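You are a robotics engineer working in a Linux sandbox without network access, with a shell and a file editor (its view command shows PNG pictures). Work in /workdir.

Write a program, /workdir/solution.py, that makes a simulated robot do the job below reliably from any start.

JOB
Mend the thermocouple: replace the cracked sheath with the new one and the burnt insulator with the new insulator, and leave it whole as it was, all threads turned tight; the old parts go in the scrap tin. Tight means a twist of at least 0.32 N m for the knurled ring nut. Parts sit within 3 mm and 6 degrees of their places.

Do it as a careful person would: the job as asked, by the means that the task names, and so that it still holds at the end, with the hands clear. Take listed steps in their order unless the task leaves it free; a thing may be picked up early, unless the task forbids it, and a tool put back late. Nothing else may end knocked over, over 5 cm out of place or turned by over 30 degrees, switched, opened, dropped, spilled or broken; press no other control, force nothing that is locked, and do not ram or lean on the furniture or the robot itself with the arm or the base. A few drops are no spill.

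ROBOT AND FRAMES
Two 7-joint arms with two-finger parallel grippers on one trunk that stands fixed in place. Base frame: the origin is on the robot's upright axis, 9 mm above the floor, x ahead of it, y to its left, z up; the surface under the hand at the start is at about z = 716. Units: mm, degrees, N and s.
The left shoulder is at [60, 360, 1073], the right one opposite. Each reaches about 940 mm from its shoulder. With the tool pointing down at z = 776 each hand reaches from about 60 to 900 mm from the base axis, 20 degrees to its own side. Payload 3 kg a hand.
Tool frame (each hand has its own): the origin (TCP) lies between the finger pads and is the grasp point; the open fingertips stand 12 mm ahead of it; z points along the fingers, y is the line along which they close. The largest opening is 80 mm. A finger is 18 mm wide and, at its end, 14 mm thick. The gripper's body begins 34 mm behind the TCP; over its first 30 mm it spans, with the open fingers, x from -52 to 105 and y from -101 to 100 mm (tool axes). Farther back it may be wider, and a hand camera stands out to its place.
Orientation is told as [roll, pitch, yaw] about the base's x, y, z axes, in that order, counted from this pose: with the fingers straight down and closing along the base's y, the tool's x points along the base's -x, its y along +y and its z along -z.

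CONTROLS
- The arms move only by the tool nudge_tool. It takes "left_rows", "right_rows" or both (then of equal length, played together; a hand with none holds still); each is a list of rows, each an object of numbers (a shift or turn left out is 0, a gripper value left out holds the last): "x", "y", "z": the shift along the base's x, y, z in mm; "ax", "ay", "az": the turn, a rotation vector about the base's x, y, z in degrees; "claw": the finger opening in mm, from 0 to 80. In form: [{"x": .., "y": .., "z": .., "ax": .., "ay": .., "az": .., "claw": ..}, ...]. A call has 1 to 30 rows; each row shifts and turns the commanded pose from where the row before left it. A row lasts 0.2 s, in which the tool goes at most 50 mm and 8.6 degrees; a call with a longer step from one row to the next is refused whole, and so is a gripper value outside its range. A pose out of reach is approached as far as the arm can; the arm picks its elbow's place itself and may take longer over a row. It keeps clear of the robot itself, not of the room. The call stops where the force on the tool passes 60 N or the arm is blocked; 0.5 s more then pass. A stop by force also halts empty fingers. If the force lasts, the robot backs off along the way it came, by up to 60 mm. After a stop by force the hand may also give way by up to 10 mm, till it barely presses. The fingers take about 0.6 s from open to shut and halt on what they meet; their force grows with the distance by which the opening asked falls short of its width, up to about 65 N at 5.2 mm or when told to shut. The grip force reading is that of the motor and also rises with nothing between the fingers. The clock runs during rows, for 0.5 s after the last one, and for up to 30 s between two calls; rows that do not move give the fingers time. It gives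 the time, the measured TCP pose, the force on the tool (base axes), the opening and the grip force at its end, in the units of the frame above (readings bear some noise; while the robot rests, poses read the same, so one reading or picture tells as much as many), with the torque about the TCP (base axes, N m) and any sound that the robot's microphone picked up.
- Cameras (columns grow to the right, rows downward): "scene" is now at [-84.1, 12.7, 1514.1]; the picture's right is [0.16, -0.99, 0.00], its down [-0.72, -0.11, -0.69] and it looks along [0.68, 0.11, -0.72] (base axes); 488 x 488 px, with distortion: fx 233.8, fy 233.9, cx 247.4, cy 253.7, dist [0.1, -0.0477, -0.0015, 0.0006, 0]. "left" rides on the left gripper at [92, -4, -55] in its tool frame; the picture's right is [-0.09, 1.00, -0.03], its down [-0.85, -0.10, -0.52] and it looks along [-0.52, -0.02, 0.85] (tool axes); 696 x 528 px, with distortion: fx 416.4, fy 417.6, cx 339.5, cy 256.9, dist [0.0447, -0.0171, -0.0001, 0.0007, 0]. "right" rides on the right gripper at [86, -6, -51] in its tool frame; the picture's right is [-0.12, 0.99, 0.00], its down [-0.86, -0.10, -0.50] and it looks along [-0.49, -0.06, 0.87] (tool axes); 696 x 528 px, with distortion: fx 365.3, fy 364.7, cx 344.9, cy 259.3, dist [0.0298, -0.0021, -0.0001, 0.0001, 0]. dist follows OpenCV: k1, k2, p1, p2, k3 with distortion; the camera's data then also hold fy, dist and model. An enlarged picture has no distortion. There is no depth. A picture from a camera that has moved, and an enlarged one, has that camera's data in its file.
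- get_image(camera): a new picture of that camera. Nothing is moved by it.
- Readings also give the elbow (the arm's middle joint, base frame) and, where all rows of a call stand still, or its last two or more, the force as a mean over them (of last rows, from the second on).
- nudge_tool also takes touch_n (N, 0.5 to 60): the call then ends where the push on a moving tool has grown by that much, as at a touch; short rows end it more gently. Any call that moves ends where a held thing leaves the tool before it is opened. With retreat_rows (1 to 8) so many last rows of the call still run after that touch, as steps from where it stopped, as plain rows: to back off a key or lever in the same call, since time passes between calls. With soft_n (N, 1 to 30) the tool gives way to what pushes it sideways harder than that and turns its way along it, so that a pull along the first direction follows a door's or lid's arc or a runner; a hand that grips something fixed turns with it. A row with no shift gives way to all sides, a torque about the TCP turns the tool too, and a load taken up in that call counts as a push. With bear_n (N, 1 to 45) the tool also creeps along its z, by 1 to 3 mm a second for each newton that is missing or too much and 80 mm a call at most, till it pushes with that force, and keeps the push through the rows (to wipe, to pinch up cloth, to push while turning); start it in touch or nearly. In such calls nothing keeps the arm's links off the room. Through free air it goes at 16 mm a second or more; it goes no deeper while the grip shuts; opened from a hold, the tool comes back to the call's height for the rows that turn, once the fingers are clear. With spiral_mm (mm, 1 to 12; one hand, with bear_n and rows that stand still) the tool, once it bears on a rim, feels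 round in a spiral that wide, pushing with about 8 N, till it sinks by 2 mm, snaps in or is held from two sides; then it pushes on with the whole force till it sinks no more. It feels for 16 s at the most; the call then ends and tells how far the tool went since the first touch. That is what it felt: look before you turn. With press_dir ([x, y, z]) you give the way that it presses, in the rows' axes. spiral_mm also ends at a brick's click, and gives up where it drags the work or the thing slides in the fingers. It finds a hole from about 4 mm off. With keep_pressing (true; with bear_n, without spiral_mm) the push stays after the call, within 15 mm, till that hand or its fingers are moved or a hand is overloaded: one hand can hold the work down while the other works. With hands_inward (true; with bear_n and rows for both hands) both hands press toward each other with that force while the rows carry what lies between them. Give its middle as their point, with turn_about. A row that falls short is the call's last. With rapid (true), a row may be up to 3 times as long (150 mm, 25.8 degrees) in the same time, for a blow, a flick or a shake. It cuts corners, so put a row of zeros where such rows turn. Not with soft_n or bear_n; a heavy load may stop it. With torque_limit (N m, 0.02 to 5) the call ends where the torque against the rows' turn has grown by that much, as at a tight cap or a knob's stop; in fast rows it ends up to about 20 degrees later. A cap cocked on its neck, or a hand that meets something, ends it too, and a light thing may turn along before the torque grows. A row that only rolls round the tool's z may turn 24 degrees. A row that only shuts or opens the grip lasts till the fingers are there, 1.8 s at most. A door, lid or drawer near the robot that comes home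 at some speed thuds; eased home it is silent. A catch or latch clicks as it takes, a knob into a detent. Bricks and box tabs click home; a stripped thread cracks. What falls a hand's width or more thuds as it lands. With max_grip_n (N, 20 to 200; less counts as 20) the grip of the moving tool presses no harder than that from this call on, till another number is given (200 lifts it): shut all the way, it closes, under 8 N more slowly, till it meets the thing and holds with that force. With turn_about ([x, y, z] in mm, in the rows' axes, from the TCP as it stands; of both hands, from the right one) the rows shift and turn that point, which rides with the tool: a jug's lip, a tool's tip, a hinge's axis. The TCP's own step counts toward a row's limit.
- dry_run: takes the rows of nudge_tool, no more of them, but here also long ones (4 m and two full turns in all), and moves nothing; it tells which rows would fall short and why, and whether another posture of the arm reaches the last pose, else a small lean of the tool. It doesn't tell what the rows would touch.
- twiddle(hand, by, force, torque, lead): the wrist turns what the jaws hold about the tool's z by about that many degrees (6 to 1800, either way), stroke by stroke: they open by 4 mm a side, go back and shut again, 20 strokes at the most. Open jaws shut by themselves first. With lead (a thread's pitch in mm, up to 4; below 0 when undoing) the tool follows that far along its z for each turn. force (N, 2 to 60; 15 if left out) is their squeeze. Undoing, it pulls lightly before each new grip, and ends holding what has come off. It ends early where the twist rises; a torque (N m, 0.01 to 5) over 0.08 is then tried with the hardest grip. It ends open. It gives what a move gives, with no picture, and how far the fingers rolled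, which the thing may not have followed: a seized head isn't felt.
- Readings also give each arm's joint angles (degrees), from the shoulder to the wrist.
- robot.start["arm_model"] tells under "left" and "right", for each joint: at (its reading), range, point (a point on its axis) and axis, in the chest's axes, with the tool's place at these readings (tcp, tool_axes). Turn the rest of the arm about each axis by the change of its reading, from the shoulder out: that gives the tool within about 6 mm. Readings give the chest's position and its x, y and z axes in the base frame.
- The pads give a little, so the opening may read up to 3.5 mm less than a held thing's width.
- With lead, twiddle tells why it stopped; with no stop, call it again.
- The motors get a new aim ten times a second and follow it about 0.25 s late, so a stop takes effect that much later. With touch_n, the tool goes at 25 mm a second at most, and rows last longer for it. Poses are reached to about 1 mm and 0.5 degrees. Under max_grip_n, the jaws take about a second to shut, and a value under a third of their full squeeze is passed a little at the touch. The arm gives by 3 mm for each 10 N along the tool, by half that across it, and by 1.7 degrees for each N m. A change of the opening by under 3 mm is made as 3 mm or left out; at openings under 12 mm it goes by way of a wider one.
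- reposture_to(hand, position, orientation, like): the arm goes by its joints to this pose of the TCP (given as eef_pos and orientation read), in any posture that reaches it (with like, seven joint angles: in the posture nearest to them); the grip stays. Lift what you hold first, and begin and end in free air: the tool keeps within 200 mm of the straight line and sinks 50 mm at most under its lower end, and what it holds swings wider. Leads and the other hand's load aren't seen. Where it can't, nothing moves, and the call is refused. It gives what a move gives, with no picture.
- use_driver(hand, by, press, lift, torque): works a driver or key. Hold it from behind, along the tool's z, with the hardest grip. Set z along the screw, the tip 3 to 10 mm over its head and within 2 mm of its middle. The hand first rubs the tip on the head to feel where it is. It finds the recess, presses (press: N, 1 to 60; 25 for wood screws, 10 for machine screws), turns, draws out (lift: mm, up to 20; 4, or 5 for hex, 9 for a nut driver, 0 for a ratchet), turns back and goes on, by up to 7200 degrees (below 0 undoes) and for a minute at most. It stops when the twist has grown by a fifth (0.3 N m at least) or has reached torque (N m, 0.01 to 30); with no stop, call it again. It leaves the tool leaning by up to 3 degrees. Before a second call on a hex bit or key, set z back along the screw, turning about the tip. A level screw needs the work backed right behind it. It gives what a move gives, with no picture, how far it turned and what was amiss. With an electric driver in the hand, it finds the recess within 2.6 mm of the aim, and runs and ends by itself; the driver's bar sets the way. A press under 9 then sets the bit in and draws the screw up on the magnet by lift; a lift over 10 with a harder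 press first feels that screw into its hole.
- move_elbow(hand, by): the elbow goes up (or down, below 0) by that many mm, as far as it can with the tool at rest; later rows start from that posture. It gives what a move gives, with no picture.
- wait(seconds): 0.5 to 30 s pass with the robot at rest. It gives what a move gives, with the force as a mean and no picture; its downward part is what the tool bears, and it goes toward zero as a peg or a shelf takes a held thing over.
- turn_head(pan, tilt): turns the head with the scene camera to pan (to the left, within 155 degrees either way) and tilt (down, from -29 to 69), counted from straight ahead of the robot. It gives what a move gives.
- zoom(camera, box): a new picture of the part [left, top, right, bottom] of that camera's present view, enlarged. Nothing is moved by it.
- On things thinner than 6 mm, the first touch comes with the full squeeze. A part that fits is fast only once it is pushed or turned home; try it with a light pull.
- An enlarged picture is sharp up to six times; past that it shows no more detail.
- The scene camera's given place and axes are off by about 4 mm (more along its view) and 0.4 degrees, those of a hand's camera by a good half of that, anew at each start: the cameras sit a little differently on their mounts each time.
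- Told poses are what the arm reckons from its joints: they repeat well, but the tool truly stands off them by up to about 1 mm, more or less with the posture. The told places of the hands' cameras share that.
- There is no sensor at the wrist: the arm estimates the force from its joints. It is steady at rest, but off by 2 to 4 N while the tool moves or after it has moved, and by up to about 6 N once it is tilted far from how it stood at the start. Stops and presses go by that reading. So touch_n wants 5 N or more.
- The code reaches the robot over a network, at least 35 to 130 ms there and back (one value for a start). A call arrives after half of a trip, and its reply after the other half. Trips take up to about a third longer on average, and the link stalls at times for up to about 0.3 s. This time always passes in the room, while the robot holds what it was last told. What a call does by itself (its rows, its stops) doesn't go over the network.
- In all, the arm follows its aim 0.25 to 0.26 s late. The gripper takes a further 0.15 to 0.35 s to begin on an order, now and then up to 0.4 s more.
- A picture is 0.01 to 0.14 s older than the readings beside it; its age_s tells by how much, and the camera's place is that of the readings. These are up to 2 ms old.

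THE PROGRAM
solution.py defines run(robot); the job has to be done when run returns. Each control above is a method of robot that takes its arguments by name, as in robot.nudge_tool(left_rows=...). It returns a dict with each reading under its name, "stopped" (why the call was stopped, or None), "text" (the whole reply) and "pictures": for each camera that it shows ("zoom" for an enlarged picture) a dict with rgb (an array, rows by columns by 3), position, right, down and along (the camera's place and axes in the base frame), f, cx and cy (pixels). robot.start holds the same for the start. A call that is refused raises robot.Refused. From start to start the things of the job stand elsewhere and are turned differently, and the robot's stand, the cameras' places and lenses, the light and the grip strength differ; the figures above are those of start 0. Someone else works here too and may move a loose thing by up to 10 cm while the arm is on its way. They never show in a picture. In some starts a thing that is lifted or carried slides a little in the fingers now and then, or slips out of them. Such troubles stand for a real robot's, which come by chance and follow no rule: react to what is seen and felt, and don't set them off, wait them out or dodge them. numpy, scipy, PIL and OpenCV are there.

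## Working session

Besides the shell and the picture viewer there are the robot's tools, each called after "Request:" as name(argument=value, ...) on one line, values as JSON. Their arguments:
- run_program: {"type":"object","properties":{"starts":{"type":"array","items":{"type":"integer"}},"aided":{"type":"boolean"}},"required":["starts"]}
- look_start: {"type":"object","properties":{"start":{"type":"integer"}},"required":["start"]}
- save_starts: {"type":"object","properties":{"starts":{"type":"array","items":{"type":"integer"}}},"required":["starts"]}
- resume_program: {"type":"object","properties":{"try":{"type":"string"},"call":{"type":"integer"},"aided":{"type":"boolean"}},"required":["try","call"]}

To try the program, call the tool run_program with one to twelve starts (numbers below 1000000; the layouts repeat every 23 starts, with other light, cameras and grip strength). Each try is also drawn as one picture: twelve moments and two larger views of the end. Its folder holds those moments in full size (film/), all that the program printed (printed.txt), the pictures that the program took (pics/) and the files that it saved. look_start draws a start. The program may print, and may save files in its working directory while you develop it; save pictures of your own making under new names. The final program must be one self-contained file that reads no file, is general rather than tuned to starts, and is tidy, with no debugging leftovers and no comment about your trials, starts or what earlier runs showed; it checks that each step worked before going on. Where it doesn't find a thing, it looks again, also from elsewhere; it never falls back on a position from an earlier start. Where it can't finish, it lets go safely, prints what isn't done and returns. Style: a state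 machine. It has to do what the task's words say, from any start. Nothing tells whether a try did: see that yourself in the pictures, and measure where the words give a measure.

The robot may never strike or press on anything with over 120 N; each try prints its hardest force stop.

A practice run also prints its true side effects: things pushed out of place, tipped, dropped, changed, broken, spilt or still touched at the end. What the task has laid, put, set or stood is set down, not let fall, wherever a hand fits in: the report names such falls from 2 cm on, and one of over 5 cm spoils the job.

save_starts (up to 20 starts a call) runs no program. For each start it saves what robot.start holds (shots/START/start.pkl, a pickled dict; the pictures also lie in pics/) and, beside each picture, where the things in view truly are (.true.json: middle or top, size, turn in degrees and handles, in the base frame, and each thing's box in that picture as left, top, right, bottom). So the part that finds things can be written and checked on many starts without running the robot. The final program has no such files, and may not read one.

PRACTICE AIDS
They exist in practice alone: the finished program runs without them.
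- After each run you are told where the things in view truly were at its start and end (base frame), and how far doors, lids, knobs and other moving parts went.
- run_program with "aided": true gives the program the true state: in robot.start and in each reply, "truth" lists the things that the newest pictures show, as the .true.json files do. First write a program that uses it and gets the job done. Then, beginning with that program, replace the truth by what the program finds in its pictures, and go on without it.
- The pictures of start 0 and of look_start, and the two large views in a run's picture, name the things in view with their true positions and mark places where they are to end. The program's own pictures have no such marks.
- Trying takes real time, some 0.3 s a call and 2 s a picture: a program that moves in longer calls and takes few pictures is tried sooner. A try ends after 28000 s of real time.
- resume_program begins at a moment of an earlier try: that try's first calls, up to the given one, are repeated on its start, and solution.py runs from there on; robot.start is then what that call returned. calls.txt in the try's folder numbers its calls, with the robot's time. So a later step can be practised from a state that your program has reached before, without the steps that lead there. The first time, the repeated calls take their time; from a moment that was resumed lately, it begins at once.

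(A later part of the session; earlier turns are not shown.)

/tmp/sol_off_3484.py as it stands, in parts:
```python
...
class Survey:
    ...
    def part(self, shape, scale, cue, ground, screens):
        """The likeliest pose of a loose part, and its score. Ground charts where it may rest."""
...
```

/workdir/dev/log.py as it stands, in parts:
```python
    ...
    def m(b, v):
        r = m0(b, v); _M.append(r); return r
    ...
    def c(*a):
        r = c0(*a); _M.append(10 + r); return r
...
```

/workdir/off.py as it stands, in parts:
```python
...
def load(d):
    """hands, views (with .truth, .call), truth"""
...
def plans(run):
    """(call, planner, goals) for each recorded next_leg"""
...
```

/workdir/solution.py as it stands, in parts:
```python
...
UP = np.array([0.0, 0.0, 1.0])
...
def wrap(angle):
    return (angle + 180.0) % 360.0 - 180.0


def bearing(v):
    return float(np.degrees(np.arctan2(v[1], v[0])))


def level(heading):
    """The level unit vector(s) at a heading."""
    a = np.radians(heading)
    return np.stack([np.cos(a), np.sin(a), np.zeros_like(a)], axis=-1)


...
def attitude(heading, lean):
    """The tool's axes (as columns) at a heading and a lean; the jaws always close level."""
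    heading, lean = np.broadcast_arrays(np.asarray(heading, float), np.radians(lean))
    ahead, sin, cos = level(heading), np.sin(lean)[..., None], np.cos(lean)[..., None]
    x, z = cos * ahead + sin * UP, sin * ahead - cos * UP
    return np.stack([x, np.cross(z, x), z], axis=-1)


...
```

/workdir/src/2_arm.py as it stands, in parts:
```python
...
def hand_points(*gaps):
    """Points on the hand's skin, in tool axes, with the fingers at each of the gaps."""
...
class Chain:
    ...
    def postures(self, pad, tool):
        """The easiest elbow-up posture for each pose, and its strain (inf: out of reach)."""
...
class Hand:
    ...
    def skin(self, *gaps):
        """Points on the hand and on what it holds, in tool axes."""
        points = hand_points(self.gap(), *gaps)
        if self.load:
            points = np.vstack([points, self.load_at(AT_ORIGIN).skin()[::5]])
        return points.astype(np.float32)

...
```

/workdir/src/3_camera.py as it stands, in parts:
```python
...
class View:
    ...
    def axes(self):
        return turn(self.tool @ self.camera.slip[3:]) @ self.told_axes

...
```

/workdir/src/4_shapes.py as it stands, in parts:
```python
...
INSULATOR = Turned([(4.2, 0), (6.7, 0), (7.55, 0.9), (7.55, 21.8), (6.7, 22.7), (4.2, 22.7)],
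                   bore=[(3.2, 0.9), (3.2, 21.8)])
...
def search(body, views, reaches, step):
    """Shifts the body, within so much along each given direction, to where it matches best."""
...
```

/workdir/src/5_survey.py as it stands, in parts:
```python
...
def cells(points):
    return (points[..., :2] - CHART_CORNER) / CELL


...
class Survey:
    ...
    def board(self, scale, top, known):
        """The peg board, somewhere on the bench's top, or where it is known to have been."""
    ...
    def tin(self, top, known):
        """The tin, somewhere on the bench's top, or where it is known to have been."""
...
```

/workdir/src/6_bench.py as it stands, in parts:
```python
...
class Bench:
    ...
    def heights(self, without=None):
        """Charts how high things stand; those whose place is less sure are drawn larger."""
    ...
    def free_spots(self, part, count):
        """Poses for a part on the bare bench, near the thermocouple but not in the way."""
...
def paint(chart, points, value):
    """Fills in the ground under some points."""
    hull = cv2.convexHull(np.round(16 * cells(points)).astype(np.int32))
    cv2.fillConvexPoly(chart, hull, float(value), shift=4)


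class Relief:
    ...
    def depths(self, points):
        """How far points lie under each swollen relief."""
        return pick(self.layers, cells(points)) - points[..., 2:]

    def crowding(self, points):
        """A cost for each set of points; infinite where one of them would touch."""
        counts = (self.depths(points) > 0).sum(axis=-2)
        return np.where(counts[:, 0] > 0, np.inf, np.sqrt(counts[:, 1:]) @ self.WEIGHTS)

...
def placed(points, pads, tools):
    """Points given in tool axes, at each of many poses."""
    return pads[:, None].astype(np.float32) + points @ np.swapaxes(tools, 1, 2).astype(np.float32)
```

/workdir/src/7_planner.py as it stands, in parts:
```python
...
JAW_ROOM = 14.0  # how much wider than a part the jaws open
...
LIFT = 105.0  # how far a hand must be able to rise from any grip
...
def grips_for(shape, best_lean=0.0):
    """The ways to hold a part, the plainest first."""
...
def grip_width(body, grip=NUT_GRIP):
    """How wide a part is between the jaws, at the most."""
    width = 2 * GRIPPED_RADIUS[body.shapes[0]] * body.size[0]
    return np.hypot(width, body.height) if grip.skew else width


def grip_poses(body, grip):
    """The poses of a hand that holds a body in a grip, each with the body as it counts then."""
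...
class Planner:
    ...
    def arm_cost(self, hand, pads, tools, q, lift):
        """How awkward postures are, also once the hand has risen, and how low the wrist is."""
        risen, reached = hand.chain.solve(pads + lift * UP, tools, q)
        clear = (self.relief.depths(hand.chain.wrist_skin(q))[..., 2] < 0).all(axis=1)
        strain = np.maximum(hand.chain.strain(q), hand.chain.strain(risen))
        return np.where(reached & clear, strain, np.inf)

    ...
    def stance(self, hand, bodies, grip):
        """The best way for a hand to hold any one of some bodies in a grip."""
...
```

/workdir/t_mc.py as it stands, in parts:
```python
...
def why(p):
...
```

```bash
cd /workdir && cat > t_15.py <<'E'
from off import *
from t_mc import why
for call,pl,goals in plans('019_start15'):
    if 'burnt' not in pl.part.name: continue
    b=pl.bench; print(call,pl.part.seat,b.head.foot,b.scale,why(pl),len(goals), b.tin.foot)
    for g in grips_for(INSULATOR):
        if g.skew: continue
        r=[(pl.stance(h,(pl.part.body,),g).cost,pl.stance(h,tuple(goals),g).cost,pl.stance(h,b.free_spots(pl.part,6),g).cost) for h in pl.hands]
        if np.isfinite(np.array(r)[:,:2]).any(): print(g,np.round(r,1).tolist())
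    if call>250: break
E
./py t_15.py; ./lg 019_start15 340 400 220 | grep -v "^=="
```

```text
244 78.4 [760.94  35.87 725.75] 1.031234010228014  Xo 1 [ 792.85 -254.01  725.75]
Grip(lean=22, depth=6, offset=(0, 0, 0), cost=0.44, skew=0.0) [[3.1, inf, 0.2], [3.0, inf, 0.3]]
Grip(lean=30, depth=6, offset=(0, 0, 0), cost=0.6, skew=0.0) [[3.0, inf, 0.2], [2.9, inf, 0.2]]
Grip(lean=42, depth=6, offset=(0, 0, 0), cost=0.84, skew=0.0) [[2.8, inf, 0.3], [2.7, inf, 0.3]]
Grip(lean=52, depth=6, offset=(0, 0, 0), cost=1.04, skew=0.0) [[3.0, inf, 0.3], [2.8, inf, 0.3]]
Grip(lean=60, depth=6, offset=(0, 0, 0), cost=1.2, skew=0.0) [[3.3, inf, inf], [2.8, inf, inf]]
Grip(lean=22, depth=10, offset=(0, 0, -5), cost=1.24, skew=0.0) [[3.1, inf, 0.2], [2.9, inf, 0.3]]
Grip(lean=30, depth=10, offset=(0, 0, -5), cost=1.4, skew=0.0) [[2.9, inf, 0.2], [2.4, inf, 0.2]]
Grip(lean=72, depth=6, offset=(0, 0, 0), cost=1.44, skew=0.0) [[3.3, inf, inf], [3.2, inf, inf]]
Grip(lean=0, depth=10, offset=(0, 0, -6.5), cost=1.5, skew=0.0) [[2.3, inf, 0.1], [6.8, inf, 0.2]]
Grip(lean=82, depth=6, offset=(0, 0, 0), cost=1.64, skew=0.0) [[3.3, inf, inf], [inf, inf, inf]]
Grip(lean=42, depth=10, offset=(0, 0, -5), cost=1.6400000000000001, skew=0.0) [[2.6, inf, 0.3], [2.6, inf, 0.3]]
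Grip(lean=-15, depth=10, offset=(0, 0, -6.5), cost=1.8, skew=0.0) [[2.5, inf, 0.1], [2.8, inf, 0.3]]
Grip(lean=15, depth=10, offset=(0, 0, -6.5), cost=1.8, skew=0.0) [[3.1, inf, 0.1], [2.9, inf, 0.2]]
Grip(lean=52, depth=10, offset=(0, 0, -5), cost=1.84, skew=0.0) [[3.3, inf, 0.3], [2.7, inf, 0.3]]
Grip(lean=92, depth=6, offset=(0, 0, 0), cost=1.84, skew=0.0) [[4.1, inf, inf], [inf, inf, inf]]
Grip(lean=22, depth=10, offset=(0, 0, -6.5), cost=1.94, skew=0.0) [[2.8, inf, 0.1], [2.7, inf, 0.3]]
Grip(lean=60, depth=10, offset=(0, 0, -5), cost=2.0, skew=0.0) [[3.2, inf, inf], [2.9, inf, inf]]
Grip(lean=22, depth=5, offset=(4.5, 0, 0), cost=2.04, skew=0.0) [[3.0, inf, 0.1], [2.9, inf, 0.3]]
Grip(lean=22, depth=5, offset=(-4.5, 0, 0), cost=2.04, skew=0.0) [[3.0, inf, 0.2], [2.9, inf, 0.3]]
Grip(lean=30, depth=10, offset=(0, 0, -6.5), cost=2.1, skew=0.0) [[2.7, inf, 0.2], [2.6, inf, 0.2]]
Grip(lean=30, depth=5, offset=(4.5, 0, 0), cost=2.2, skew=0.0) [[2.7, inf, 0.2], [2.7, inf, 0.2]]
Grip(lean=30, depth=5, offset=(-4.5, 0, 0), cost=2.2, skew=0.0) [[2.9, inf, 0.2], [2.8, inf, 0.2]]
Grip(lean=72, depth=10, offset=(0, 0, -5), cost=2.24, skew=0.0) [[3.4, inf, inf], [4.1, inf, inf]]
Grip(lean=42, depth=10, offset=(0, 0, -6.5), cost=2.34, skew=0.0) [[2.7, inf, 0.3], [2.5, inf, 0.3]]
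Grip(lean=42, depth=5, offset=(4.5, 0, 0), cost=2.44, skew=0.0) [[2.7, inf, 0.3], [2.7, inf, 0.3]]
Grip(lean=42, depth=5, offset=(-4.5, 0, 0), cost=2.44, skew=0.0) [[2.9, inf, 0.3], [2.8, inf, 0.3]]
Grip(lean=82, depth=10, offset=(0, 0, -5), cost=2.44, skew=0.0) [[3.6, inf, inf], [inf, inf, inf]]
Grip(lean=52, depth=10, offset=(0, 0, -6.5), cost=2.54, skew=0.0) [[2.9, inf, 0.3], [2.5, inf, 0.3]]
Grip(lean=52, depth=5, offset=(4.5, 0, 0), cost=2.64, skew=0.0) [[2.7, inf, 0.3], [2.6, inf, 0.3]]
Grip(lean=52, depth=5, offset=(-4.5, 0, 0), cost=2.64, skew=0.0) [[3.3, inf, 0.3], [3.0, inf, 0.3]]
Grip(lean=92, depth=10, offset=(0, 0, -5), cost=2.64, skew=0.0) [[4.0, inf, inf], [inf, inf, inf]]
Grip(lean=60, depth=10, offset=(0, 0, -6.5), cost=2.7, skew=0.0) [[3.0, inf, inf], [2.5, inf, inf]]
Grip(lean=60, depth=5, offset=(4.5, 0, 0), cost=2.8, skew=0.0) [[3.1, inf, 0.3], [2.7, inf, 0.3]]
Grip(lean=60, depth=5, offset=(-4.5, 0, 0), cost=2.8, skew=0.0) [[3.5, inf, inf], [3.1, inf, inf]]
Grip(lean=72, depth=10, offset=(0, 0, -6.5), cost=2.94, skew=0.0) [[3.2, inf, inf], [3.9, inf, inf]]
Grip(lean=72, depth=5, offset=(4.5, 0, 0), cost=3.04, skew=0.0) [[3.2, inf, inf], [2.7, inf, inf]]
Grip(lean=72, depth=5, offset=(-4.5, 0, 0), cost=3.04, skew=0.0) [[3.5, inf, inf], [4.2, inf, inf]]
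Grip(lean=82, depth=10, offset=(0, 0, -6.5), cost=3.1399999999999997, skew=0.0) [[3.4, inf, inf], [inf, inf, inf]]
Grip(lean=82, depth=5, offset=(4.5, 0, 0), cost=3.24, skew=0.0) [[3.1, inf, inf], [4.1, inf, inf]]
Grip(lean=82, depth=5, offset=(-4.5, 0, 0), cost=3.24, skew=0.0) [[3.6, inf, inf], [inf, inf, inf]]
Grip(lean=92, depth=10, offset=(0, 0, -6.5), cost=3.34, skew=0.0) [[3.9, inf, inf], [inf, inf, inf]]
Grip(lean=92, depth=5, offset=(4.5, 0, 0), cost=3.4400000000000004, skew=0.0) [[3.3, inf, inf], [inf, inf, inf]]
Grip(lean=92, depth=5, offset=(-4.5, 0, 0), cost=3.4400000000000004, skew=0.0) [[4.4, inf, inf], [inf, inf, inf]]
263 78.4 [760.94  35.87 725.75] 1.031234010228014  Xo 2 [ 794.09 -254.81  725.75]
Grip(lean=22, depth=6, offset=(0, 0, 0), cost=0.44, skew=0.0) [[3.1, inf, 0.2], [3.0, inf, 0.3]]
Grip(lean=30, depth=6, offset=(0, 0, 0), cost=0.6, skew=0.0) [[3.0, inf, 0.2], [2.9, inf, 0.3]]
Grip(lean=42, depth=6, offset=(0, 0, 0), cost=0.84, skew=0.0) [[2.8, inf, 0.3], [2.7, inf, 0.3]]
Grip(lean=52, depth=6, offset=(0, 0, 0), cost=1.04, skew=0.0) [[3.0, inf, 0.3], [2.8, inf, 0.3]]
Grip(lean=60, depth=6, offset=(0, 0, 0), cost=1.2, skew=0.0) [[3.2, inf, inf], [2.8, inf, inf]]
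Grip(lean=22, depth=10, offset=(0, 0, -5), cost=1.24, skew=0.0) [[3.1, inf, 0.2], [2.9, inf, 0.3]]
Grip(lean=30, depth=10, offset=(0, 0, -5), cost=1.4, skew=0.0) [[2.9, inf, 0.2], [2.4, inf, 0.3]]
Grip(lean=72, depth=6, offset=(0, 0, 0), cost=1.44, skew=0.0) [[3.3, inf, inf], [3.2, inf, inf]]
Grip(lean=0, depth=10, offset=(0, 0, -6.5), cost=1.5, skew=0.0) [[2.4, inf, 0.2], [6.8, inf, 0.2]]
Grip(lean=82, depth=6, offset=(0, 0, 0), cost=1.64, skew=0.0) [[3.3, inf, inf], [inf, inf, inf]]
Grip(lean=42, depth=10, offset=(0, 0, -5), cost=1.6400000000000001, skew=0.0) [[2.6, inf, 0.3], [2.6, inf, 0.3]]
Grip(lean=-15, depth=10, offset=(0, 0, -6.5), cost=1.8, skew=0.0) [[2.6, inf, 0.2], [2.8, inf, 0.3]]
Grip(lean=15, depth=10, offset=(0, 0, -6.5), cost=1.8, skew=0.0) [[3.1, inf, 0.1], [2.9, inf, 0.2]]
Grip(lean=52, depth=10, offset=(0, 0, -5), cost=1.84, skew=0.0) [[3.3, inf, 0.3], [2.7, inf, 0.3]]
Grip(lean=92, depth=6, offset=(0, 0, 0), cost=1.84, skew=0.0) [[4.0, inf, inf], [inf, inf, inf]]
Grip(lean=22, depth=10, offset=(0, 0, -6.5), cost=1.94, skew=0.0) [[2.8, inf, 0.1], [2.7, inf, 0.3]]
Grip(lean=60, depth=10, offset=(0, 0, -5), cost=2.0, skew=0.0) [[3.2, inf, inf], [2.9, inf, inf]]
Grip(lean=22, depth=5, offset=(4.5, 0, 0), cost=2.04, skew=0.0) [[3.0, inf, 0.1], [2.9, inf, 0.3]]
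Grip(lean=22, depth=5, offset=(-4.5, 0, 0), cost=2.04, skew=0.0) [[3.0, inf, 0.2], [2.9, inf, 0.3]]
Grip(lean=30, depth=10, offset=(0, 0, -6.5), cost=2.1, skew=0.0) [[2.7, inf, 0.2], [2.6, inf, 0.3]]
Grip(lean=30, depth=5, offset=(4.5, 0, 0), cost=2.2, skew=0.0) [[2.7, inf, 0.2], [2.7, inf, 0.2]]
Grip(lean=30, depth=5, offset=(-4.5, 0, 0), cost=2.2, skew=0.0) [[2.9, inf, 0.2], [2.8, inf, 0.3]]
Grip(lean=72, depth=10, offset=(0, 0, -5), cost=2.24, skew=0.0) [[3.3, inf, inf], [4.1, inf, inf]]
Grip(lean=42, depth=10, offset=(0, 0, -6.5), cost=2.34, skew=0.0) [[2.7, inf, 0.3], [2.5, inf, 0.3]]
Grip(lean=42, depth=5, offset=(4.5, 0, 0), cost=2.44, skew=0.0) [[2.7, inf, 0.3], [2.7, inf, 0.3]]
Grip(lean=42, depth=5, offset=(-4.5, 0, 0), cost=2.44, skew=0.0) [[2.9, inf, 0.3], [2.8, inf, 0.3]]
Grip(lean=82, depth=10, offset=(0, 0, -5), cost=2.44, skew=0.0) [[3.5, inf, inf], [inf, inf, inf]]
Grip(lean=52, depth=10, offset=(0, 0, -6.5), cost=2.54, skew=0.0) [[2.9, inf, 0.3], [2.5, inf, 0.3]]
Grip(lean=52, depth=5, offset=(4.5, 0, 0), cost=2.64, skew=0.0) [[2.7, inf, 0.3], [2.7, inf, 0.3]]
Grip(lean=52, depth=5, offset=(-4.5, 0, 0), cost=2.64, skew=0.0) [[3.3, inf, 0.3], [3.0, inf, 0.3]]
Grip(lean=92, depth=10, offset=(0, 0, -5), cost=2.64, skew=0.0) [[3.9, inf, inf], [inf, inf, inf]]
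Grip(lean=60, depth=10, offset=(0, 0, -6.5), cost=2.7, skew=0.0) [[2.9, inf, inf], [2.5, inf, inf]]
Grip(lean=60, depth=5, offset=(4.5, 0, 0), cost=2.8, skew=0.0) [[3.1, inf, 0.3], [2.7, inf, 0.3]]
Grip(lean=60, depth=5, offset=(-4.5, 0, 0), cost=2.8, skew=0.0) [[3.4, inf, inf], [3.1, inf, inf]]
Grip(lean=72, depth=10, offset=(0, 0, -6.5), cost=2.94, skew=0.0) [[3.2, inf, inf], [3.9, inf, inf]]
Grip(lean=72, depth=5, offset=(4.5, 0, 0), cost=3.04, skew=0.0) [[3.1, inf, inf], [2.7, inf, inf]]
Grip(lean=72, depth=5, offset=(-4.5, 0, 0), cost=3.04, skew=0.0) [[3.5, inf, inf], [4.2, inf, inf]]
Grip(lean=82, depth=10, offset=(0, 0, -6.5), cost=3.1399999999999997, skew=0.0) [[3.4, inf, inf], [inf, inf, inf]]
Grip(lean=82, depth=5, offset=(4.5, 0, 0), cost=3.24, skew=0.0) [[3.1, inf, inf], [4.1, inf, inf]]
Grip(lean=82, depth=5, offset=(-4.5, 0, 0), cost=3.24, skew=0.0) [[3.6, inf, inf], [inf, inf, inf]]
Grip(lean=92, depth=10, offset=(0, 0, -6.5), cost=3.34, skew=0.0) [[3.8, inf, inf], [inf, inf, inf]]
Grip(lean=92, depth=5, offset=(4.5, 0, 0), cost=3.4400000000000004, skew=0.0) [[3.2, inf, inf], [inf, inf, inf]]
Grip(lean=92, depth=5, offset=(-4.5, 0, 0), cost=3.4400000000000004, skew=0.0) [[4.3, inf, inf], [inf, inf, inf]]
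 #345 sight_load(right) in tool: top [5.5 -0.5 -3.8] axis lean -0.2 y 0.1 m[0.61, 0.61, 0.61]
 #350 set_down(right) goal B([626 -170 725.8]) dz -0.7 m[0.61, 0.61, 0.61]
 #365 next_leg((B([758.5 -288.6 729.8]), B([821.3 -243.9 729.8])), None, None) -> RAISED
Setback while putting the burnt insulator into the tin: no hand has a way to move the burnt insulator
 #381 next_leg((B([758.8 -288.6 729.8]), B([815 -262.4 729.8]), B([821.7 -244.1 729.8])), None, None) -> Leg(6.3 right (0, 5, (-4.5, 0, 0)) S(0.2 [631 -170 743] h-180/l0.0 q[18 41 0 113 -0 27 19]) -> S(3.8 [819 -264 748]
 #385 sight_loose(right, <burnt insulator LOOSE>, h-180/l0.0) B([627.2 -169.5 725 ]) m[0.67, 0.67, 10.91]
 #385 next_leg((B([758.8 -288.6 729.8]), B([815 -262.4 729.8]), B([821.7 -244.1 729.8])), None, None) -> Leg(5.3 right (0, 5, (-4.5, 0, 0)) S(0.1 [632 -170 743] h-180/l0.0 q[18 41 0 113 -0 27 19]) -> S(3.7 [819 -264 748]
 #390 take(<burnt insulator HELD>) gap 14.3 F[1.2 0.2 0.9] T[-0.06, 0.18, 0.08] err[0.6 -0.4 0.4] q[16 41 3 112 -4 28 21] wrist 166 m[0.71, 10.90]
 #397 sight_load(right) in tool: top [6.1 -0.8 -3.2] axis lean 0.3 y -0.2 m[0.58, 0.57, 0.57]
```

```bash
cd /workdir && ./sb 019_start11; grep -n "comes_off" runs/019_start11/log.txt | tail -2 | cut -c1-250; cat show.py; grep -h "sight_loose" runs/01[789]*/log.txt | sed 's/.*<\([a-z ]*\) [A-Z]*>.*) -> \([A-Za-z]*\).*tilt \([0-9]*\).*m\[\(.*\)\].*/\1 \2 \3 \4/' | tr -d "'" | sort | awk '{print}' | cut -c1-70 | column -c 200
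```

```text
--- runs/019_start11
#354 putting the ring nut back: the ring nut did not come up
#359 taking stock after a setback: the ring nut does not sit in the jaws as it was taken
#363 taking stock after a setback: the ring nut does not sit in the jaws as it was taken
#367 taking stock after a setback: the ring nut does not sit in the jaws as it was taken
#371 taking stock after a setback: the ring nut does not sit in the jaws as it was taken
#375 taking stock after a setback: the ring nut does not sit in the jaws as it was taken
#379 taking stock after a setback: the ring nut does not sit in the jaws as it was taken
#383 taking stock after a setback: the ring nut does not sit in the jaws as it was taken
#387 END GIVE_UP {'FIT_NUT': 8} cpu 42
71:  #247 comes_off() -> False [750.1  69.9 772.7] gap 41.9 F[-0.5  2.1 -2.7] T[0.1, 0.09, -0.23] err[-0.2  0.2 -0. ] q[-11.  65.  48.  87.  84.  -6.  44.] m[] 0.0s
73:  #252 comes_off() -> True [749.9  69.8 772.9] gap 41.9 F[-1.6  1.6 -3.7] T[0.18, -0.19, -0.13] err[-0.5  0.2 -0.5] q[-12.  65.  49.  88.  80.  -6.  46.] m[] 0.0s
"""show.py run first last : calls with readings; pictures -> v/t.jpg"""
from off import *
d='runs/'+sys.argv[1]; a,b=int(sys.argv[2]),int(sys.argv[3]); names=sys.argv[4].split(',') if len(sys.argv)>4 else []
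ims=[];lab=[];c=-1
for n,k,r in records(d):
    if not isinstance(r,dict): print('refused',n,r); continue
    c+=1
    if not a<=c<=b: continue
    s='%d %s '%(c,n)
    side=None
    for sd in SIDES:
        if sd+'_rows' in k:
            side=sd; rows=k[sd+'_rows']
            s+='%s %d rows sum %s claw %s %s'%(sd[0],len(rows),np.round([sum(x.get(q,0) for x in rows) for q in('x','y','z','ax','ay','az')],1),[x['claw'] for x in rows if 'claw' in x],{q:v for q,v in k.items() if 'rows' not in q})
    if side: s+='\n     t%.0f %s %s F%s T%s gap %.1f %s'%(r['time_s'],r[side+'_eef_pos'],r[side+'_orientation'],r[side+'_wrist_force'],r[side+'_ft_torque'],r[side+'_finger_gap'],(r['stopped'] or '')[:70])
    else: s+=str(k)
    for q in r:
        if 'sound' in q or 'heard' in q: s+=' SOUND %s'%r[q]
    for t in r.get('truth') or []:
        if any(x in t['name'] for x in names) and r.get('pictures'): s+='\n        %s %s %s'%(t['name'],t.get('centre'),t.get('size'))
    print(s)
    for p in r.get('pictures',{}).values(): ims.append(np.clip(p['rgb']*1.3,0,255).astype(np.uint8)); lab.append(c)
if ims: mont(ims,min(len(ims),3 if len(ims)!=4 else 2),sc=0.8 if len(ims)<5 else 0.6,labels=lab)bash: column: command not found
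```

```bash
cd /workdir && ./py show.py 019_start11 348 359 nut; python - <<'E'
import re,glob,collections
D=collections.defaultdict(list)
for f in glob.glob('runs/01[89]*/log.txt'):
    for l in open(f):
        if 'sight_loose' in l:
            nm=re.search(r'<([a-z ]*) ([A-Z]*)>',l); m=[float(x) for x in re.findall(r"'([-0-9.]+)'",l)]
            t=re.search(r'tilt ([0-9]+)',l).group(1)
            if 'RAISED' in l: D[nm.group(1)+' RAISED'].append(m); continue
            D[nm.group(1)+' '+nm.group(2)+' '+('lying' if int(t)>45 else '')].append((m[-2],round(m[-1]-10,2)))
for k in sorted(D): print(k,sorted(D[k]))
E
```

```text
348 nudge_tool l 5 rows sum [ -7.8  -7.  -69.4   3.7  -1.   -5.1] claw [] {}
     t670 [551.1, -124.1, 824.3] [-0.2, 49.9, 180.0] F[-0.9, 1.1, -0.2] T[0.05, 0.14, -0.07] gap 59.5 
349 zoom {'camera': 'left', 'box': [254, 157, 467, 319]}
        knurled ring nut [647.0, -121.0, 729.0] [44.0, 44.0, 20.0]
350 nudge_tool l 10 rows sum [ 93.    3.6 -59.9   0.    0.    0. ] claw [] {}
     t673 [643.9, -120.1, 764.9] [-0.2, 49.9, 180.0] F[-0.2, 0.4, 0.0] T[0.29, 0.06, -0.06] gap 59.5 
351 nudge_tool l 1 rows sum [0 0 0 0 0 0] claw [56.6467541885731] {}
     t674 [643.9, -120.3, 764.9] [-0.2, 49.9, -180.0] F[0.0, 0.3, 0.0] T[0.29, 0.07, -0.07] gap 56.7 
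352 zoom {'camera': 'left', 'box': [268, 346, 505, 526]}
        knurled ring nut [647.0, -121.0, 729.0] [44.0, 44.0, 20.0]
353 nudge_tool l 7 rows sum [  0.   0. -31.   0.   0.   0.] claw [] {'touch_n': 8}
     t676 [644.0, -120.8, 734.1] [-0.2, 49.9, -180.0] F[-0.6, -1.2, -1.8] T[0.2, -0.1, 0.18] gap 56.7 
354 nudge_tool l 1 rows sum [0 0 0 0 0 0] claw [0.0] {}
     t678 [644.0, -120.8, 734.2] [-0.2, 49.9, -180.0] F[-0.5, -0.9, -1.7] T[0.22, -0.1, 0.17] gap 43.1 
355 nudge_tool l 2 rows sum [ 0.  0. 10.  0.  0.  0.] claw [] {'touch_n': 45}
     t679 [644.1, -120.5, 744.4] [-0.2, 49.9, 180.0] F[-0.8, 1.2, 0.4] T[0.13, 0.24, -0.19] gap 45.6 stopped in row 2 (left hand): the force on the tool passed its limit a
356 nudge_tool l 1 rows sum [0 0 0 0 0 0] claw [] {}
     t680 [644.3, -120.9, 744.9] [-0.3, 50.0, 180.0] F[-0.3, 1.3, 0.1] T[0.06, 0.19, -0.15] gap 44.6 
357 nudge_tool l 2 rows sum [ 0.  0. 10.  0.  0.  0.] claw [] {'touch_n': 45}
     t681 [644.2, -120.5, 754.6] [-0.3, 50.0, 179.9] F[0.7, 1.0, -0.7] T[0.09, 0.12, -0.02] gap 44.6 
358 nudge_tool l 6 rows sum [-3.  -1.1 25.9 -0.2  0.  -0.2] claw [] {}
     t683 [640.5, -121.7, 780.9] [-0.1, 50.1, 180.0] F[-0.6, 0.4, 0.1] T[0.29, 0.06, -0.12] gap 44.6 
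359 zoom {'camera': 'left', 'box': [210, 257, 567, 528]}
        knurled ring nut [684.0, -122.0, 729.0] [44.0, 44.0, 20.0]
burnt insulator LOOSE  [(0.61, 0.71), (0.62, 0.86), (0.66, 0.91), (0.67, 0.91), (0.69, 0.72), (0.69, 0.9), (0.72, 0.83), (0.79, 0.7), (0.85, 0.79)]
burnt insulator LOOSE lying [(0.46, 0.52), (0.48, 0.56)]
burnt insulator RAISED [[0.12, 0.16, 0.15, 0.16], [0.12, 0.18, 0.16, 0.18], [0.15, 0.17, 0.15, 0.17], [0.16, 0.1, 0.13, 0.16], [0.16, 0.22, 0.2, 0.22], [0.17, 0.17, 0.19, 0.19], [0.18, 0.21, 0.21, 0.21], [0.19, 0.16, 0.13, 0.19], [0.19, 0.17, 0.16, 0.19], [0.2, 0.21, 0.19, 0.21], [0.2, 0.21, 0.21, 0.21], [0.2, 0.34, 0.22, 0.34], [0.21, 0.17, 0.2, 0.21], [0.21, 0.19, 0.17, 0.21], [0.21, 0.19, 0.2, 0.21], [0.21, 0.19, 0.35, 0.35], [0.22, 0.15, 0.15, 0.22], [0.22, 0.21, 0.23, 0.23], [0.22, 0.24, 0.21, 0.24], [0.23, 0.16, 0.18, 0.23], [0.26, 0.22, 0.19, 0.26], [0.26, 0.22, 0.52, 10.07], [0.27, 0.22, 0.56, 9.94], [0.27, 0.25, 0.19, 0.27], [0.28, 0.17, 0.22, 0.28], [0.28, 0.18, 0.35, 0.35], [0.29, 0.24, 0.16, 0.29], [0.29, 0.26, 0.12, 0.29], [0.29, 0.37, 0.18, 0.37], [0.3, 0.32, 0.18, 0.32], [0.31, 0.15, 0.17, 0.31], [0.31, 0.27, 0.11, 0.31], [0.32, 0.19, 0.34, 0.34], [0.32, 0.3, 0.15, 0.32], [0.33, 0.37, 0.22, 0.37], [0.34, 0.17, 0.19, 0.34], [0.34, 0.3, 0.14, 0.34], [0.34, 0.31, 0.13, 0.34], [0.34, 0.32, 0.28, 0.34], [0.36, 0.15, 0.22, 0.36], [0.36, 0.18, 0.18, 0.36], [0.36, 0.24, 0.29, 0.36], [0.38, 0.37, 0.2, 0.38], [0.39, 0.32, 0.22, 0.39], [0.4, 0.16, 0.31, 0.4], [0.4, 0.36, 0.2, 0.4], [0.4, 0.4, 0.23, 0.4], [0.41, 0.4, 0.24, 0.41], [0.42, 0.2, 0.27, 0.42], [0.42, 0.28, 0.42, 0.42], [0.43, 0.32, 0.16, 0.43], [0.44, 0.29, 0.2, 0.44], [0.44, 0.32, 0.31, 0.44], [0.55, 0.37, 0.55, 10.03], [0.57, 0.4, 0.57, 10.03], [0.58, 0.34, 0.58, 10.04], [0.59, 0.38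, 0.59, 10.03], [0.61, 0.38, 0.61, 10.04], [0.62, 0.38, 0.62, 10.02], [0.62, 0.41, 0.62, 10.04], [0.63, 0.41, 0.63, 10.03]]
burnt insulator SCRAPPED  [(0.51, 0.11), (0.55, 0.33), (0.57, 0.38), (0.59, 0.34), (0.6, 0.55), (0.61, 0.81), (0.62, 0.42), (0.62, 0.44), (0.64, 0.32), (0.65, 0.64), (0.67, 0.59), (0.68, 0.38), (0.68, 0.39), (0.68, 0.58), (0.68, 0.58), (0.69, 0.57), (0.69, 0.6), (0.71, 0.82), (0.73, 0.38)]
cracked sheath RAISED [[0.14, 0.1, 0.12, 0.14]]
cracked sheath SCRAPPED lying [(0.47, 0.83), (0.48, 0.81), (0.49, 0.82), (0.5, 0.8), (0.52, 0.82), (0.52, 0.83), (0.53, 0.82), (0.53, 0.82), (0.53, 0.82), (0.53, 0.83), (0.53, 0.83), (0.53, 0.88), (0.56, 0.82), (0.56, 0.83), (0.56, 0.84), (0.57, 0.82), (0.58, 0.81), (0.58, 0.81), (0.6, 0.81), (0.6, 0.82), (0.6, 0.82), (0.6, 0.84), (0.62, 0.88), (0.65, 0.76), (0.65, 0.82)]
new insulator LOOSE  [(0.71, 0.7), (0.72, 0.79), (0.72, 0.81), (0.72, 0.86), (0.73, 0.83), (0.73, 0.85), (0.74, 0.65), (0.74, 0.86), (0.74, 0.91), (0.75, 0.77), (0.75, 0.85), (0.75, 0.9), (0.75, 0.91), (0.76, 0.72), (0.76, 0.9), (0.76, 0.9), (0.78, 0.83), (0.78, 0.85), (0.78, 0.89), (0.78, 0.93), (0.78, 0.93), (0.79, 0.83), (0.79, 0.88), (0.81, 0.89), (0.81, 0.93), (0.81, 0.95), (0.82, 0.77), (0.82, 0.91), (0.82, 0.93), (0.82, 0.94), (0.83, 0.93), (0.88, 0.95)]
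new insulator LOOSE lying [(0.56, 0.83), (0.58, 0.82)]
new sheath LOOSE  [(0.57, 0.89), (0.58, 0.78), (0.59, 0.92), (0.6, 0.93), (0.65, 0.95), (0.66, 0.95), (0.69, 0.75), (0.69, 0.83), (0.69, 0.95), (0.69, 0.96), (0.7, 0.84), (0.7, 0.86), (0.7, 0.94), (0.7, 0.94), (0.71, 0.83), (0.71, 0.83), (0.71, 0.86), (0.72, 0.7), (0.72, 0.85), (0.72, 0.85), (0.72, 0.86), (0.72, 0.87), (0.72, 0.88), (0.73, 0.65), (0.73, 0.77), (0.73, 0.87), (0.73, 0.88), (0.73, 0.89), (0.74, 0.88), (0.75, 0.89), (0.76, 0.65), (0.77, 0.84), (0.77, 0.9), (0.79, 0.64), (0.79, 0.82), (0.79, 0.88)]
new sheath LOOSE lying [(0.72, 0.77), (0.79, 0.79)]
ring nut LOOSE  [(0.65, 0.93), (0.66, 0.82), (0.67, 0.88), (0.67, 0.9), (0.68, 0.84), (0.68, 0.91), (0.68, 0.94), (0.69, 0.88), (0.69, 0.93), (0.7, 0.89), (0.71, 0.8), (0.72, 0.92), (0.72, 0.93), (0.72, 0.95), (0.72, 0.95), (0.74, 0.89), (0.74, 0.94), (0.74, 0.95)]
sound insulator LOOSE  [(0.75, 0.83), (0.75, 0.96), (0.76, 0.65), (0.76, 0.96), (0.78, 0.88), (0.78, 0.9), (0.78, 0.94), (0.79, 0.84), (0.79, 0.94), (0.79, 0.96), (0.8, 0.64), (0.8, 0.95), (0.8, 0.96), (0.81, 0.8), (0.81, 0.94), (0.82, 0.91), (0.82, 0.95), (0.83, 0.91), (0.83, 0.93), (0.83, 0.96), (0.86, 0.95)]
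sound insulator LOOSE lying [(0.53, 0.95), (0.72, 0.6)]
sound insulator RAISED [[0.03, 0.03, 0.02, 0.03]]
```

```bash
cd /workdir && cat > t_19.py <<'E'
from off import *
from t_mc import why
for run in ('018_start19','019_start19'):
  for call,pl,goals in plans(run):
    if 'new ins' not in pl.part.name: continue
    b=pl.bench; body=pl.part.body; print(run,call,pl.part.seat,b.head.foot,b.scale,why(pl),body.middle,bearing(body.axes[:,2]),b.board and b.board.foot)
    for g in grips_for(INSULATOR):
        P=list(grip_poses(body,g))
        if not P: continue
        pads,tools,ends=map(np.array,zip(*P)); w=grip_width(body,g)
        cr=pl.relief.crowding(placed(hand_points(w,w+JAW_ROOM),pads,tools))
        for k in range(len(P)):
            st=[h.chain.postures(pads[k:k+1],tools[k:k+1]) for h in pl.hands]
            ac=[pl.arm_cost(h,pads[k:k+1],tools[k:k+1],s[0],LIFT)[0] for h,s in zip(pl.hands,st)]
            x=tools[k]; hd=bearing(x[:,1])+90; ln=np.degrees(np.arctan2(x[:,2]@level(hd),-x[2,2]))
            d=pl.relief.depths(placed(hand_points(w,w+JAW_ROOM),pads[k:k+1],tools[k:k+1]))[0,:,0]
            if np.isfinite([s[1][0] for s in st]).any() and (d>0).sum()<12: print('  ',g.lean,g.depth,g.offset,g.skew,'h%.0f l%.0f'%(wrap(hd),ln),'crowd %.1f'%cr[k],(d>0).sum(),hand_points(w,w+JAW_ROOM)[d>0][:1],[round(s[1][0],1) for s in st],np.round(ac,1))
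    h=b.heights(pl.part)-b.floor; paint(h,body.skin(),200); c=cells(b.head.foot).astype(int)
    im=cv2.applyColorMap(np.clip(h[c[1]-110:c[1]+110,c[0]-80:c[0]+140]*1.5,0,255).astype(np.uint8),cv2.COLORMAP_JET)
    cv2.imwrite('v/t.jpg',cv2.resize(im.transpose(1,0,2)[::-1,::-1],None,fx=3,fy=3))
    break
E
./py t_19.py
```

```text
018_start19 283 101.1 [769.61 -85.61 726.86] 1.0063904628135816  Xo [847.84 -93.93 734.44] -17.336324209966346 [637.06 101.32 726.86]
   72 10 (0, 0, -6.5) 0.0 h163 l-18 crowd inf 10 [[  31.    -19.56 -131.67]] [np.float64(inf), np.float64(0.5)] [inf 0.5]
   75 11.7 (0, 0, -4.0) 35 h-162 l-15 crowd 2.6 0 [] [np.float64(inf), np.float64(0.4)] [inf 0.4]
019_start19 284 101.1 [769.69 -85.71 726.33] 1.007623356906128  Xr [847.67 -94.05 734.02] 162.55176737132874 [636.82 101.51 726.33]
   72 10 (0, 0, -6.5) 0.0 h163 l-18 crowd inf 10 [[  31.    -19.56 -131.67]] [np.float64(inf), np.float64(0.5)] [inf 0.5]
   75 11.7 (0, 0, -4.0) 35 h-162 l-15 crowd inf 1 [[  34.36   27.49 -137.  ]] [np.float64(inf), np.float64(0.4)] [inf 0.4]
```

View /workdir/v/t.jpg

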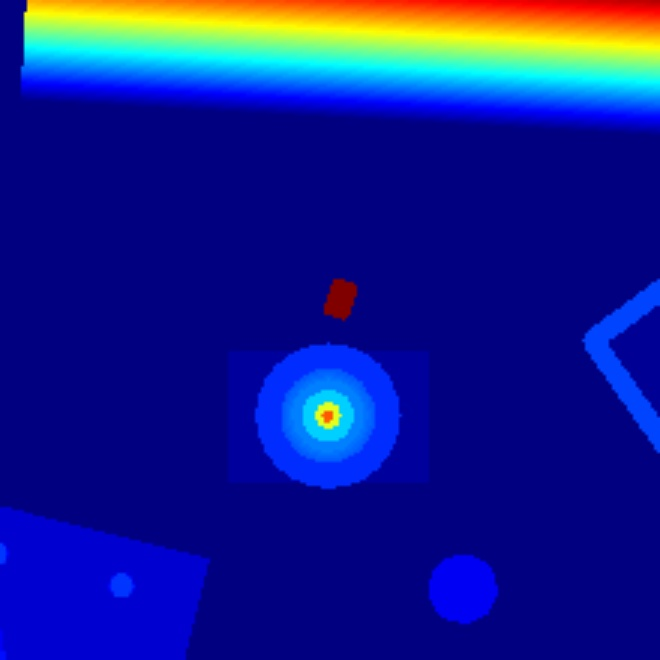

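```bash
cd /workdir && cat > t_19b.py <<'E'
from off import *
for call,pl,goals in plans('019_start19'):
    if 'new ins' not in pl.part.name: continue
    b=pl.bench; body=pl.part.body; w=27
    L=np.arange(-35,36,2.5); print('     ',''.join('%4.0f'%l for l in L))
    for hd in range(0,360,10):
        tools=attitude(hd,L); pads=body.middle+tools@np.array([0,0,-3.5])+ (np.abs(L)/12)[:,None]*UP
        cr=pl.relief.crowding(placed(hand_points(w,w+JAW_ROOM),pads,tools))
        ac=[]
        for h in pl.hands:
            q,s=h.chain.postures(pads,tools); ac.append(np.maximum(s,pl.arm_cost(h,pads,tools,q,LIFT)))
        a=np.min(ac,axis=0)
        print('%4d '%hd,''.join('%4.0f'%(c+x) if np.isfinite(c+x) else '   r' if np.isfinite(c) else '   c' if np.isfinite(x) else '   .' for c,x in zip(cr,a)))
    print(h.chain.low,h.chain.high)
    break
E
./py t_19b.py
```

```text
       -35 -32 -30 -28 -25 -22 -20 -18 -15 -12 -10  -8  -5  -2   0   2   5   8  10  12  15  18  20  22  25  28  30  32  35
   0     .   .   .   .   .   r   r   r   r   r   r   r   r   r   r   r   r   r   .   c   c   c   c   c   c   .   .   c   .
  10     .   .   .   .   r   r   r   r   r   r   r   r   r   r   r   r   .   .   .   c   c   c   c   c   c   .   c   c   .
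  20     .   .   r   r   r   r   r   r   r   r   r   r   r   r   r   r   r   r   .   c   c   c   c   c   c   c   c   c   c
  30     .   r   r   r   r   r   r   r   r   r   r   r   r   r   r   r   r   .   .   c   c   c   c   c   c   c   c   c   c
  40     .   .   .   .   .   .   .   .   .   .   .   .   .   .   .   .   .   .   .   c   c   c   c   c   c   c   c   c   c
  50     .   .   .   .   .   .   .   .   .   .   .   .   .   .   .   .   .   .   .   .   c   c   c   c   c   c   c   c   c
  60     .   .   .   .   .   .   .   .   .   .   .   .   .   .   .   .   .   .   .   .   .   .   c   c   c   c   c   c   c
  70     .   .   .   .   .   .   .   .   .   .   .   .   .   .   .   .   .   .   .   .   .   .   c   c   c   c   c   c   c
  80     .   .   .   .   .   .   .   .   .   .   .   .   .   .   .   .   .   .   .   .   .   .   .   .   .   c   c   c   c
  90     .   .   .   .   .   .   .   .   .   .   .   .   .   .   .   .   .   .   .   .   .   .   .   .   .   .   .   .   .
 100     .   .   .   .   .   .   .   .   .   .   .   .   .   .   .   .   .   .   .   .   .   .   .   .   .   .   .   .   .
 110     .   .   .   .   .   .   .   .   .   .   .   .   .   .   .   .   .   .   .   .   .   .   .   .   .   .   .   .   .
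 120     .   .   .   .   .   .   .   .   .   .   .   .   .   .   .   .   .   .   .   .   .   .   .   .   .   .   .   .   .
 130     .   .   .   .   .   .   .   .   .   .   .   .   .   .   .   .   .   .   r   r   .   .   .   .   .   .   .   .   r
 140     c   c   c   c   c   .   .   .   .   .   .   r   r   r   r   r   r   r   r   r   r   r   r   r   r   r   r   r   r
 150     c   c   c   c   c   c   c   c   .   r   r   r   r   r   r   r   r   r   r   r   r   r   r   r   r   r   r   r   r
 160     .   c   c   .   c   c   c   c   c   .   .   .   .   .   .   .   .   .   .   .   .   .   .   .   r   r   r   r   r
 170     .   c   .   .   c   c   c   c   c   c   .   .   .   .   .   .   .   .   .   .   .   .   .   .   r   r   r   r   r
 180     .   c   .   .   c   c   c   c   c   c   .   .   .   .   .   .   .   .   .   .   .   .   .   .   r   r   r   r   r
 190     .   c   c   .   c   c   c   c   c   c   .   .   .   .   .   .   .   .   .   .   .   .   .   r   r   r   r   r   r
 200     c   c   c   c   c   c   c   c   3   3   r   r   r   r   r   r   r   r   r   r   r   r   r   r   r   r   r   r   r
 210     c   c   c   c   c   c   c   c   c   c   .   .   r   r   r   r   r   r   r   r   r   r   r   r   r   r   r   r   r
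 220     c   c   c   c   c   c   c   c   c   c   .   .   .   .   .   .   .   .   .   .   .   .   .   .   .   .   .   .   .
 230     c   c   c   c   c   c   c   c   c   .   .   .   .   .   .   .   .   .   .   .   .   .   .   .   .   .   .   .   .
 240     c   c   c   c   c   c   c   c   c   .   .   .   .   .   .   .   .   .   .   .   .   .   .   .   .   .   .   .   .
 250     c   c   c   c   c   c   c   .   .   .   .   .   .   .   .   .   .   .   .   .   .   .   .   .   .   .   .   .   .
 260     c   c   c   c   .   .   .   .   .   .   .   .   .   .   .   .   .   .   .   .   .   .   .   .   .   .   .   .   .
 270     .   .   .   .   .   .   .   .   .   .   .   .   .   .   .   .   .   .   .   .   .   .   .   .   .   .   .   .   .
 280     .   .   .   .   .   .   .   .   .   .   .   .   .   .   .   .   .   .   .   .   .   .   .   .   .   .   .   .   .
 290     .   .   .   .   .   .   .   .   .   .   .   .   .   .   .   .   .   .   .   .   .   .   .   .   .   .   .   .   .
 300     .   .   .   .   .   .   .   .   .   .   .   .   .   .   .   .   .   .   .   .   .   .   .   .   .   .   .   .   .
 310     .   .   .   .   .   .   .   .   .   r   r   .   .   .   .   .   .   .   .   .   .   .   .   .   .   .   .   .   .
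 320     .   r   r   r   r   r   r   r   r   r   r   r   r   r   r   r   r   r   .   .   .   .   .   .   c   c   c   c   c
 330     .   .   r   r   r   r   r   r   r   r   r   r   r   r   r   r   .   .   .   .   .   c   c   c   c   c   c   c   c
 340     .   .   .   .   r   r   r   r   r   r   r   r   r   r   r   r   r   .   .   .   c   c   c   c   c   .   c   c   .
 350     .   .   .   .   .   r   r   r   r   r   r   r   r   r   r   r   r   .   .   c   c   c   c   c   c   .   .   c   .
[-164.  -99. -164.    6. -164.  -33. -209.] [164.  99. 164. 174. 164. 179. 119.]
```

```bash
cd /workdir && ls shots | tr '\n' ' '; ls shots/19 shots/19/pics; python - <<'E'
import json,glob
for s in (19,42,5,28,7,30):
    T={}
    for f in glob.glob('shots/%d/pics/*.true.json'%s):
        d=json.load(open(f))
        for t in (d if isinstance(d,list) else d.get('things',[])):
            if 'centre' in t: T[t['name']]=(t['centre'],t.get('size'))
    print(s,{k[:14]:v for k,v in T.items() if 'new' in k or 'tin' in k or 'nut' in k})
E
```

```text
0 1 10 11 12 13 14 15 16 17 18 19 2 20 21 22 23 24 25 26 27 28 29 3 30 31 32 33 34 35 36 37 38 39 4 40 41 42 5 6 7 8 9 shots/19:
pics
start.pkl

shots/19/pics:
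000_left.json
000_left.png
000_left.true.json
000_right.json
000_right.png
000_right.true.json
000_scene.json
000_scene.png
000_scene.true.json
19 {'knurled ring n': ([770.0, -86.0, 782.0], [44.0, 44.0, 20.0])}
42 {'knurled ring n': ([770.0, -85.0, 782.0], [44.0, 44.0, 20.0])}
5 {'knurled ring n': ([739.0, 354.0, 792.0], [46.0, 46.0, 21.0])}
28 {'knurled ring n': ([739.0, 354.0, 792.0], [46.0, 46.0, 21.0]), 'scrap tin': ([703.0, 71.0, 747.0], [175.0, 126.0, 30.0])}
7 {'knurled ring n': ([776.0, -203.0, 792.0], [48.0, 48.0, 22.0]), 'scrap tin': ([641.0, -299.0, 747.0], [183.0, 116.0, 31.0])}
30 {'knurled ring n': ([776.0, -203.0, 792.0], [48.0, 48.0, 22.0]), 'scrap tin': ([641.0, -299.0, 747.0], [183.0, 116.0, 31.0])}
```

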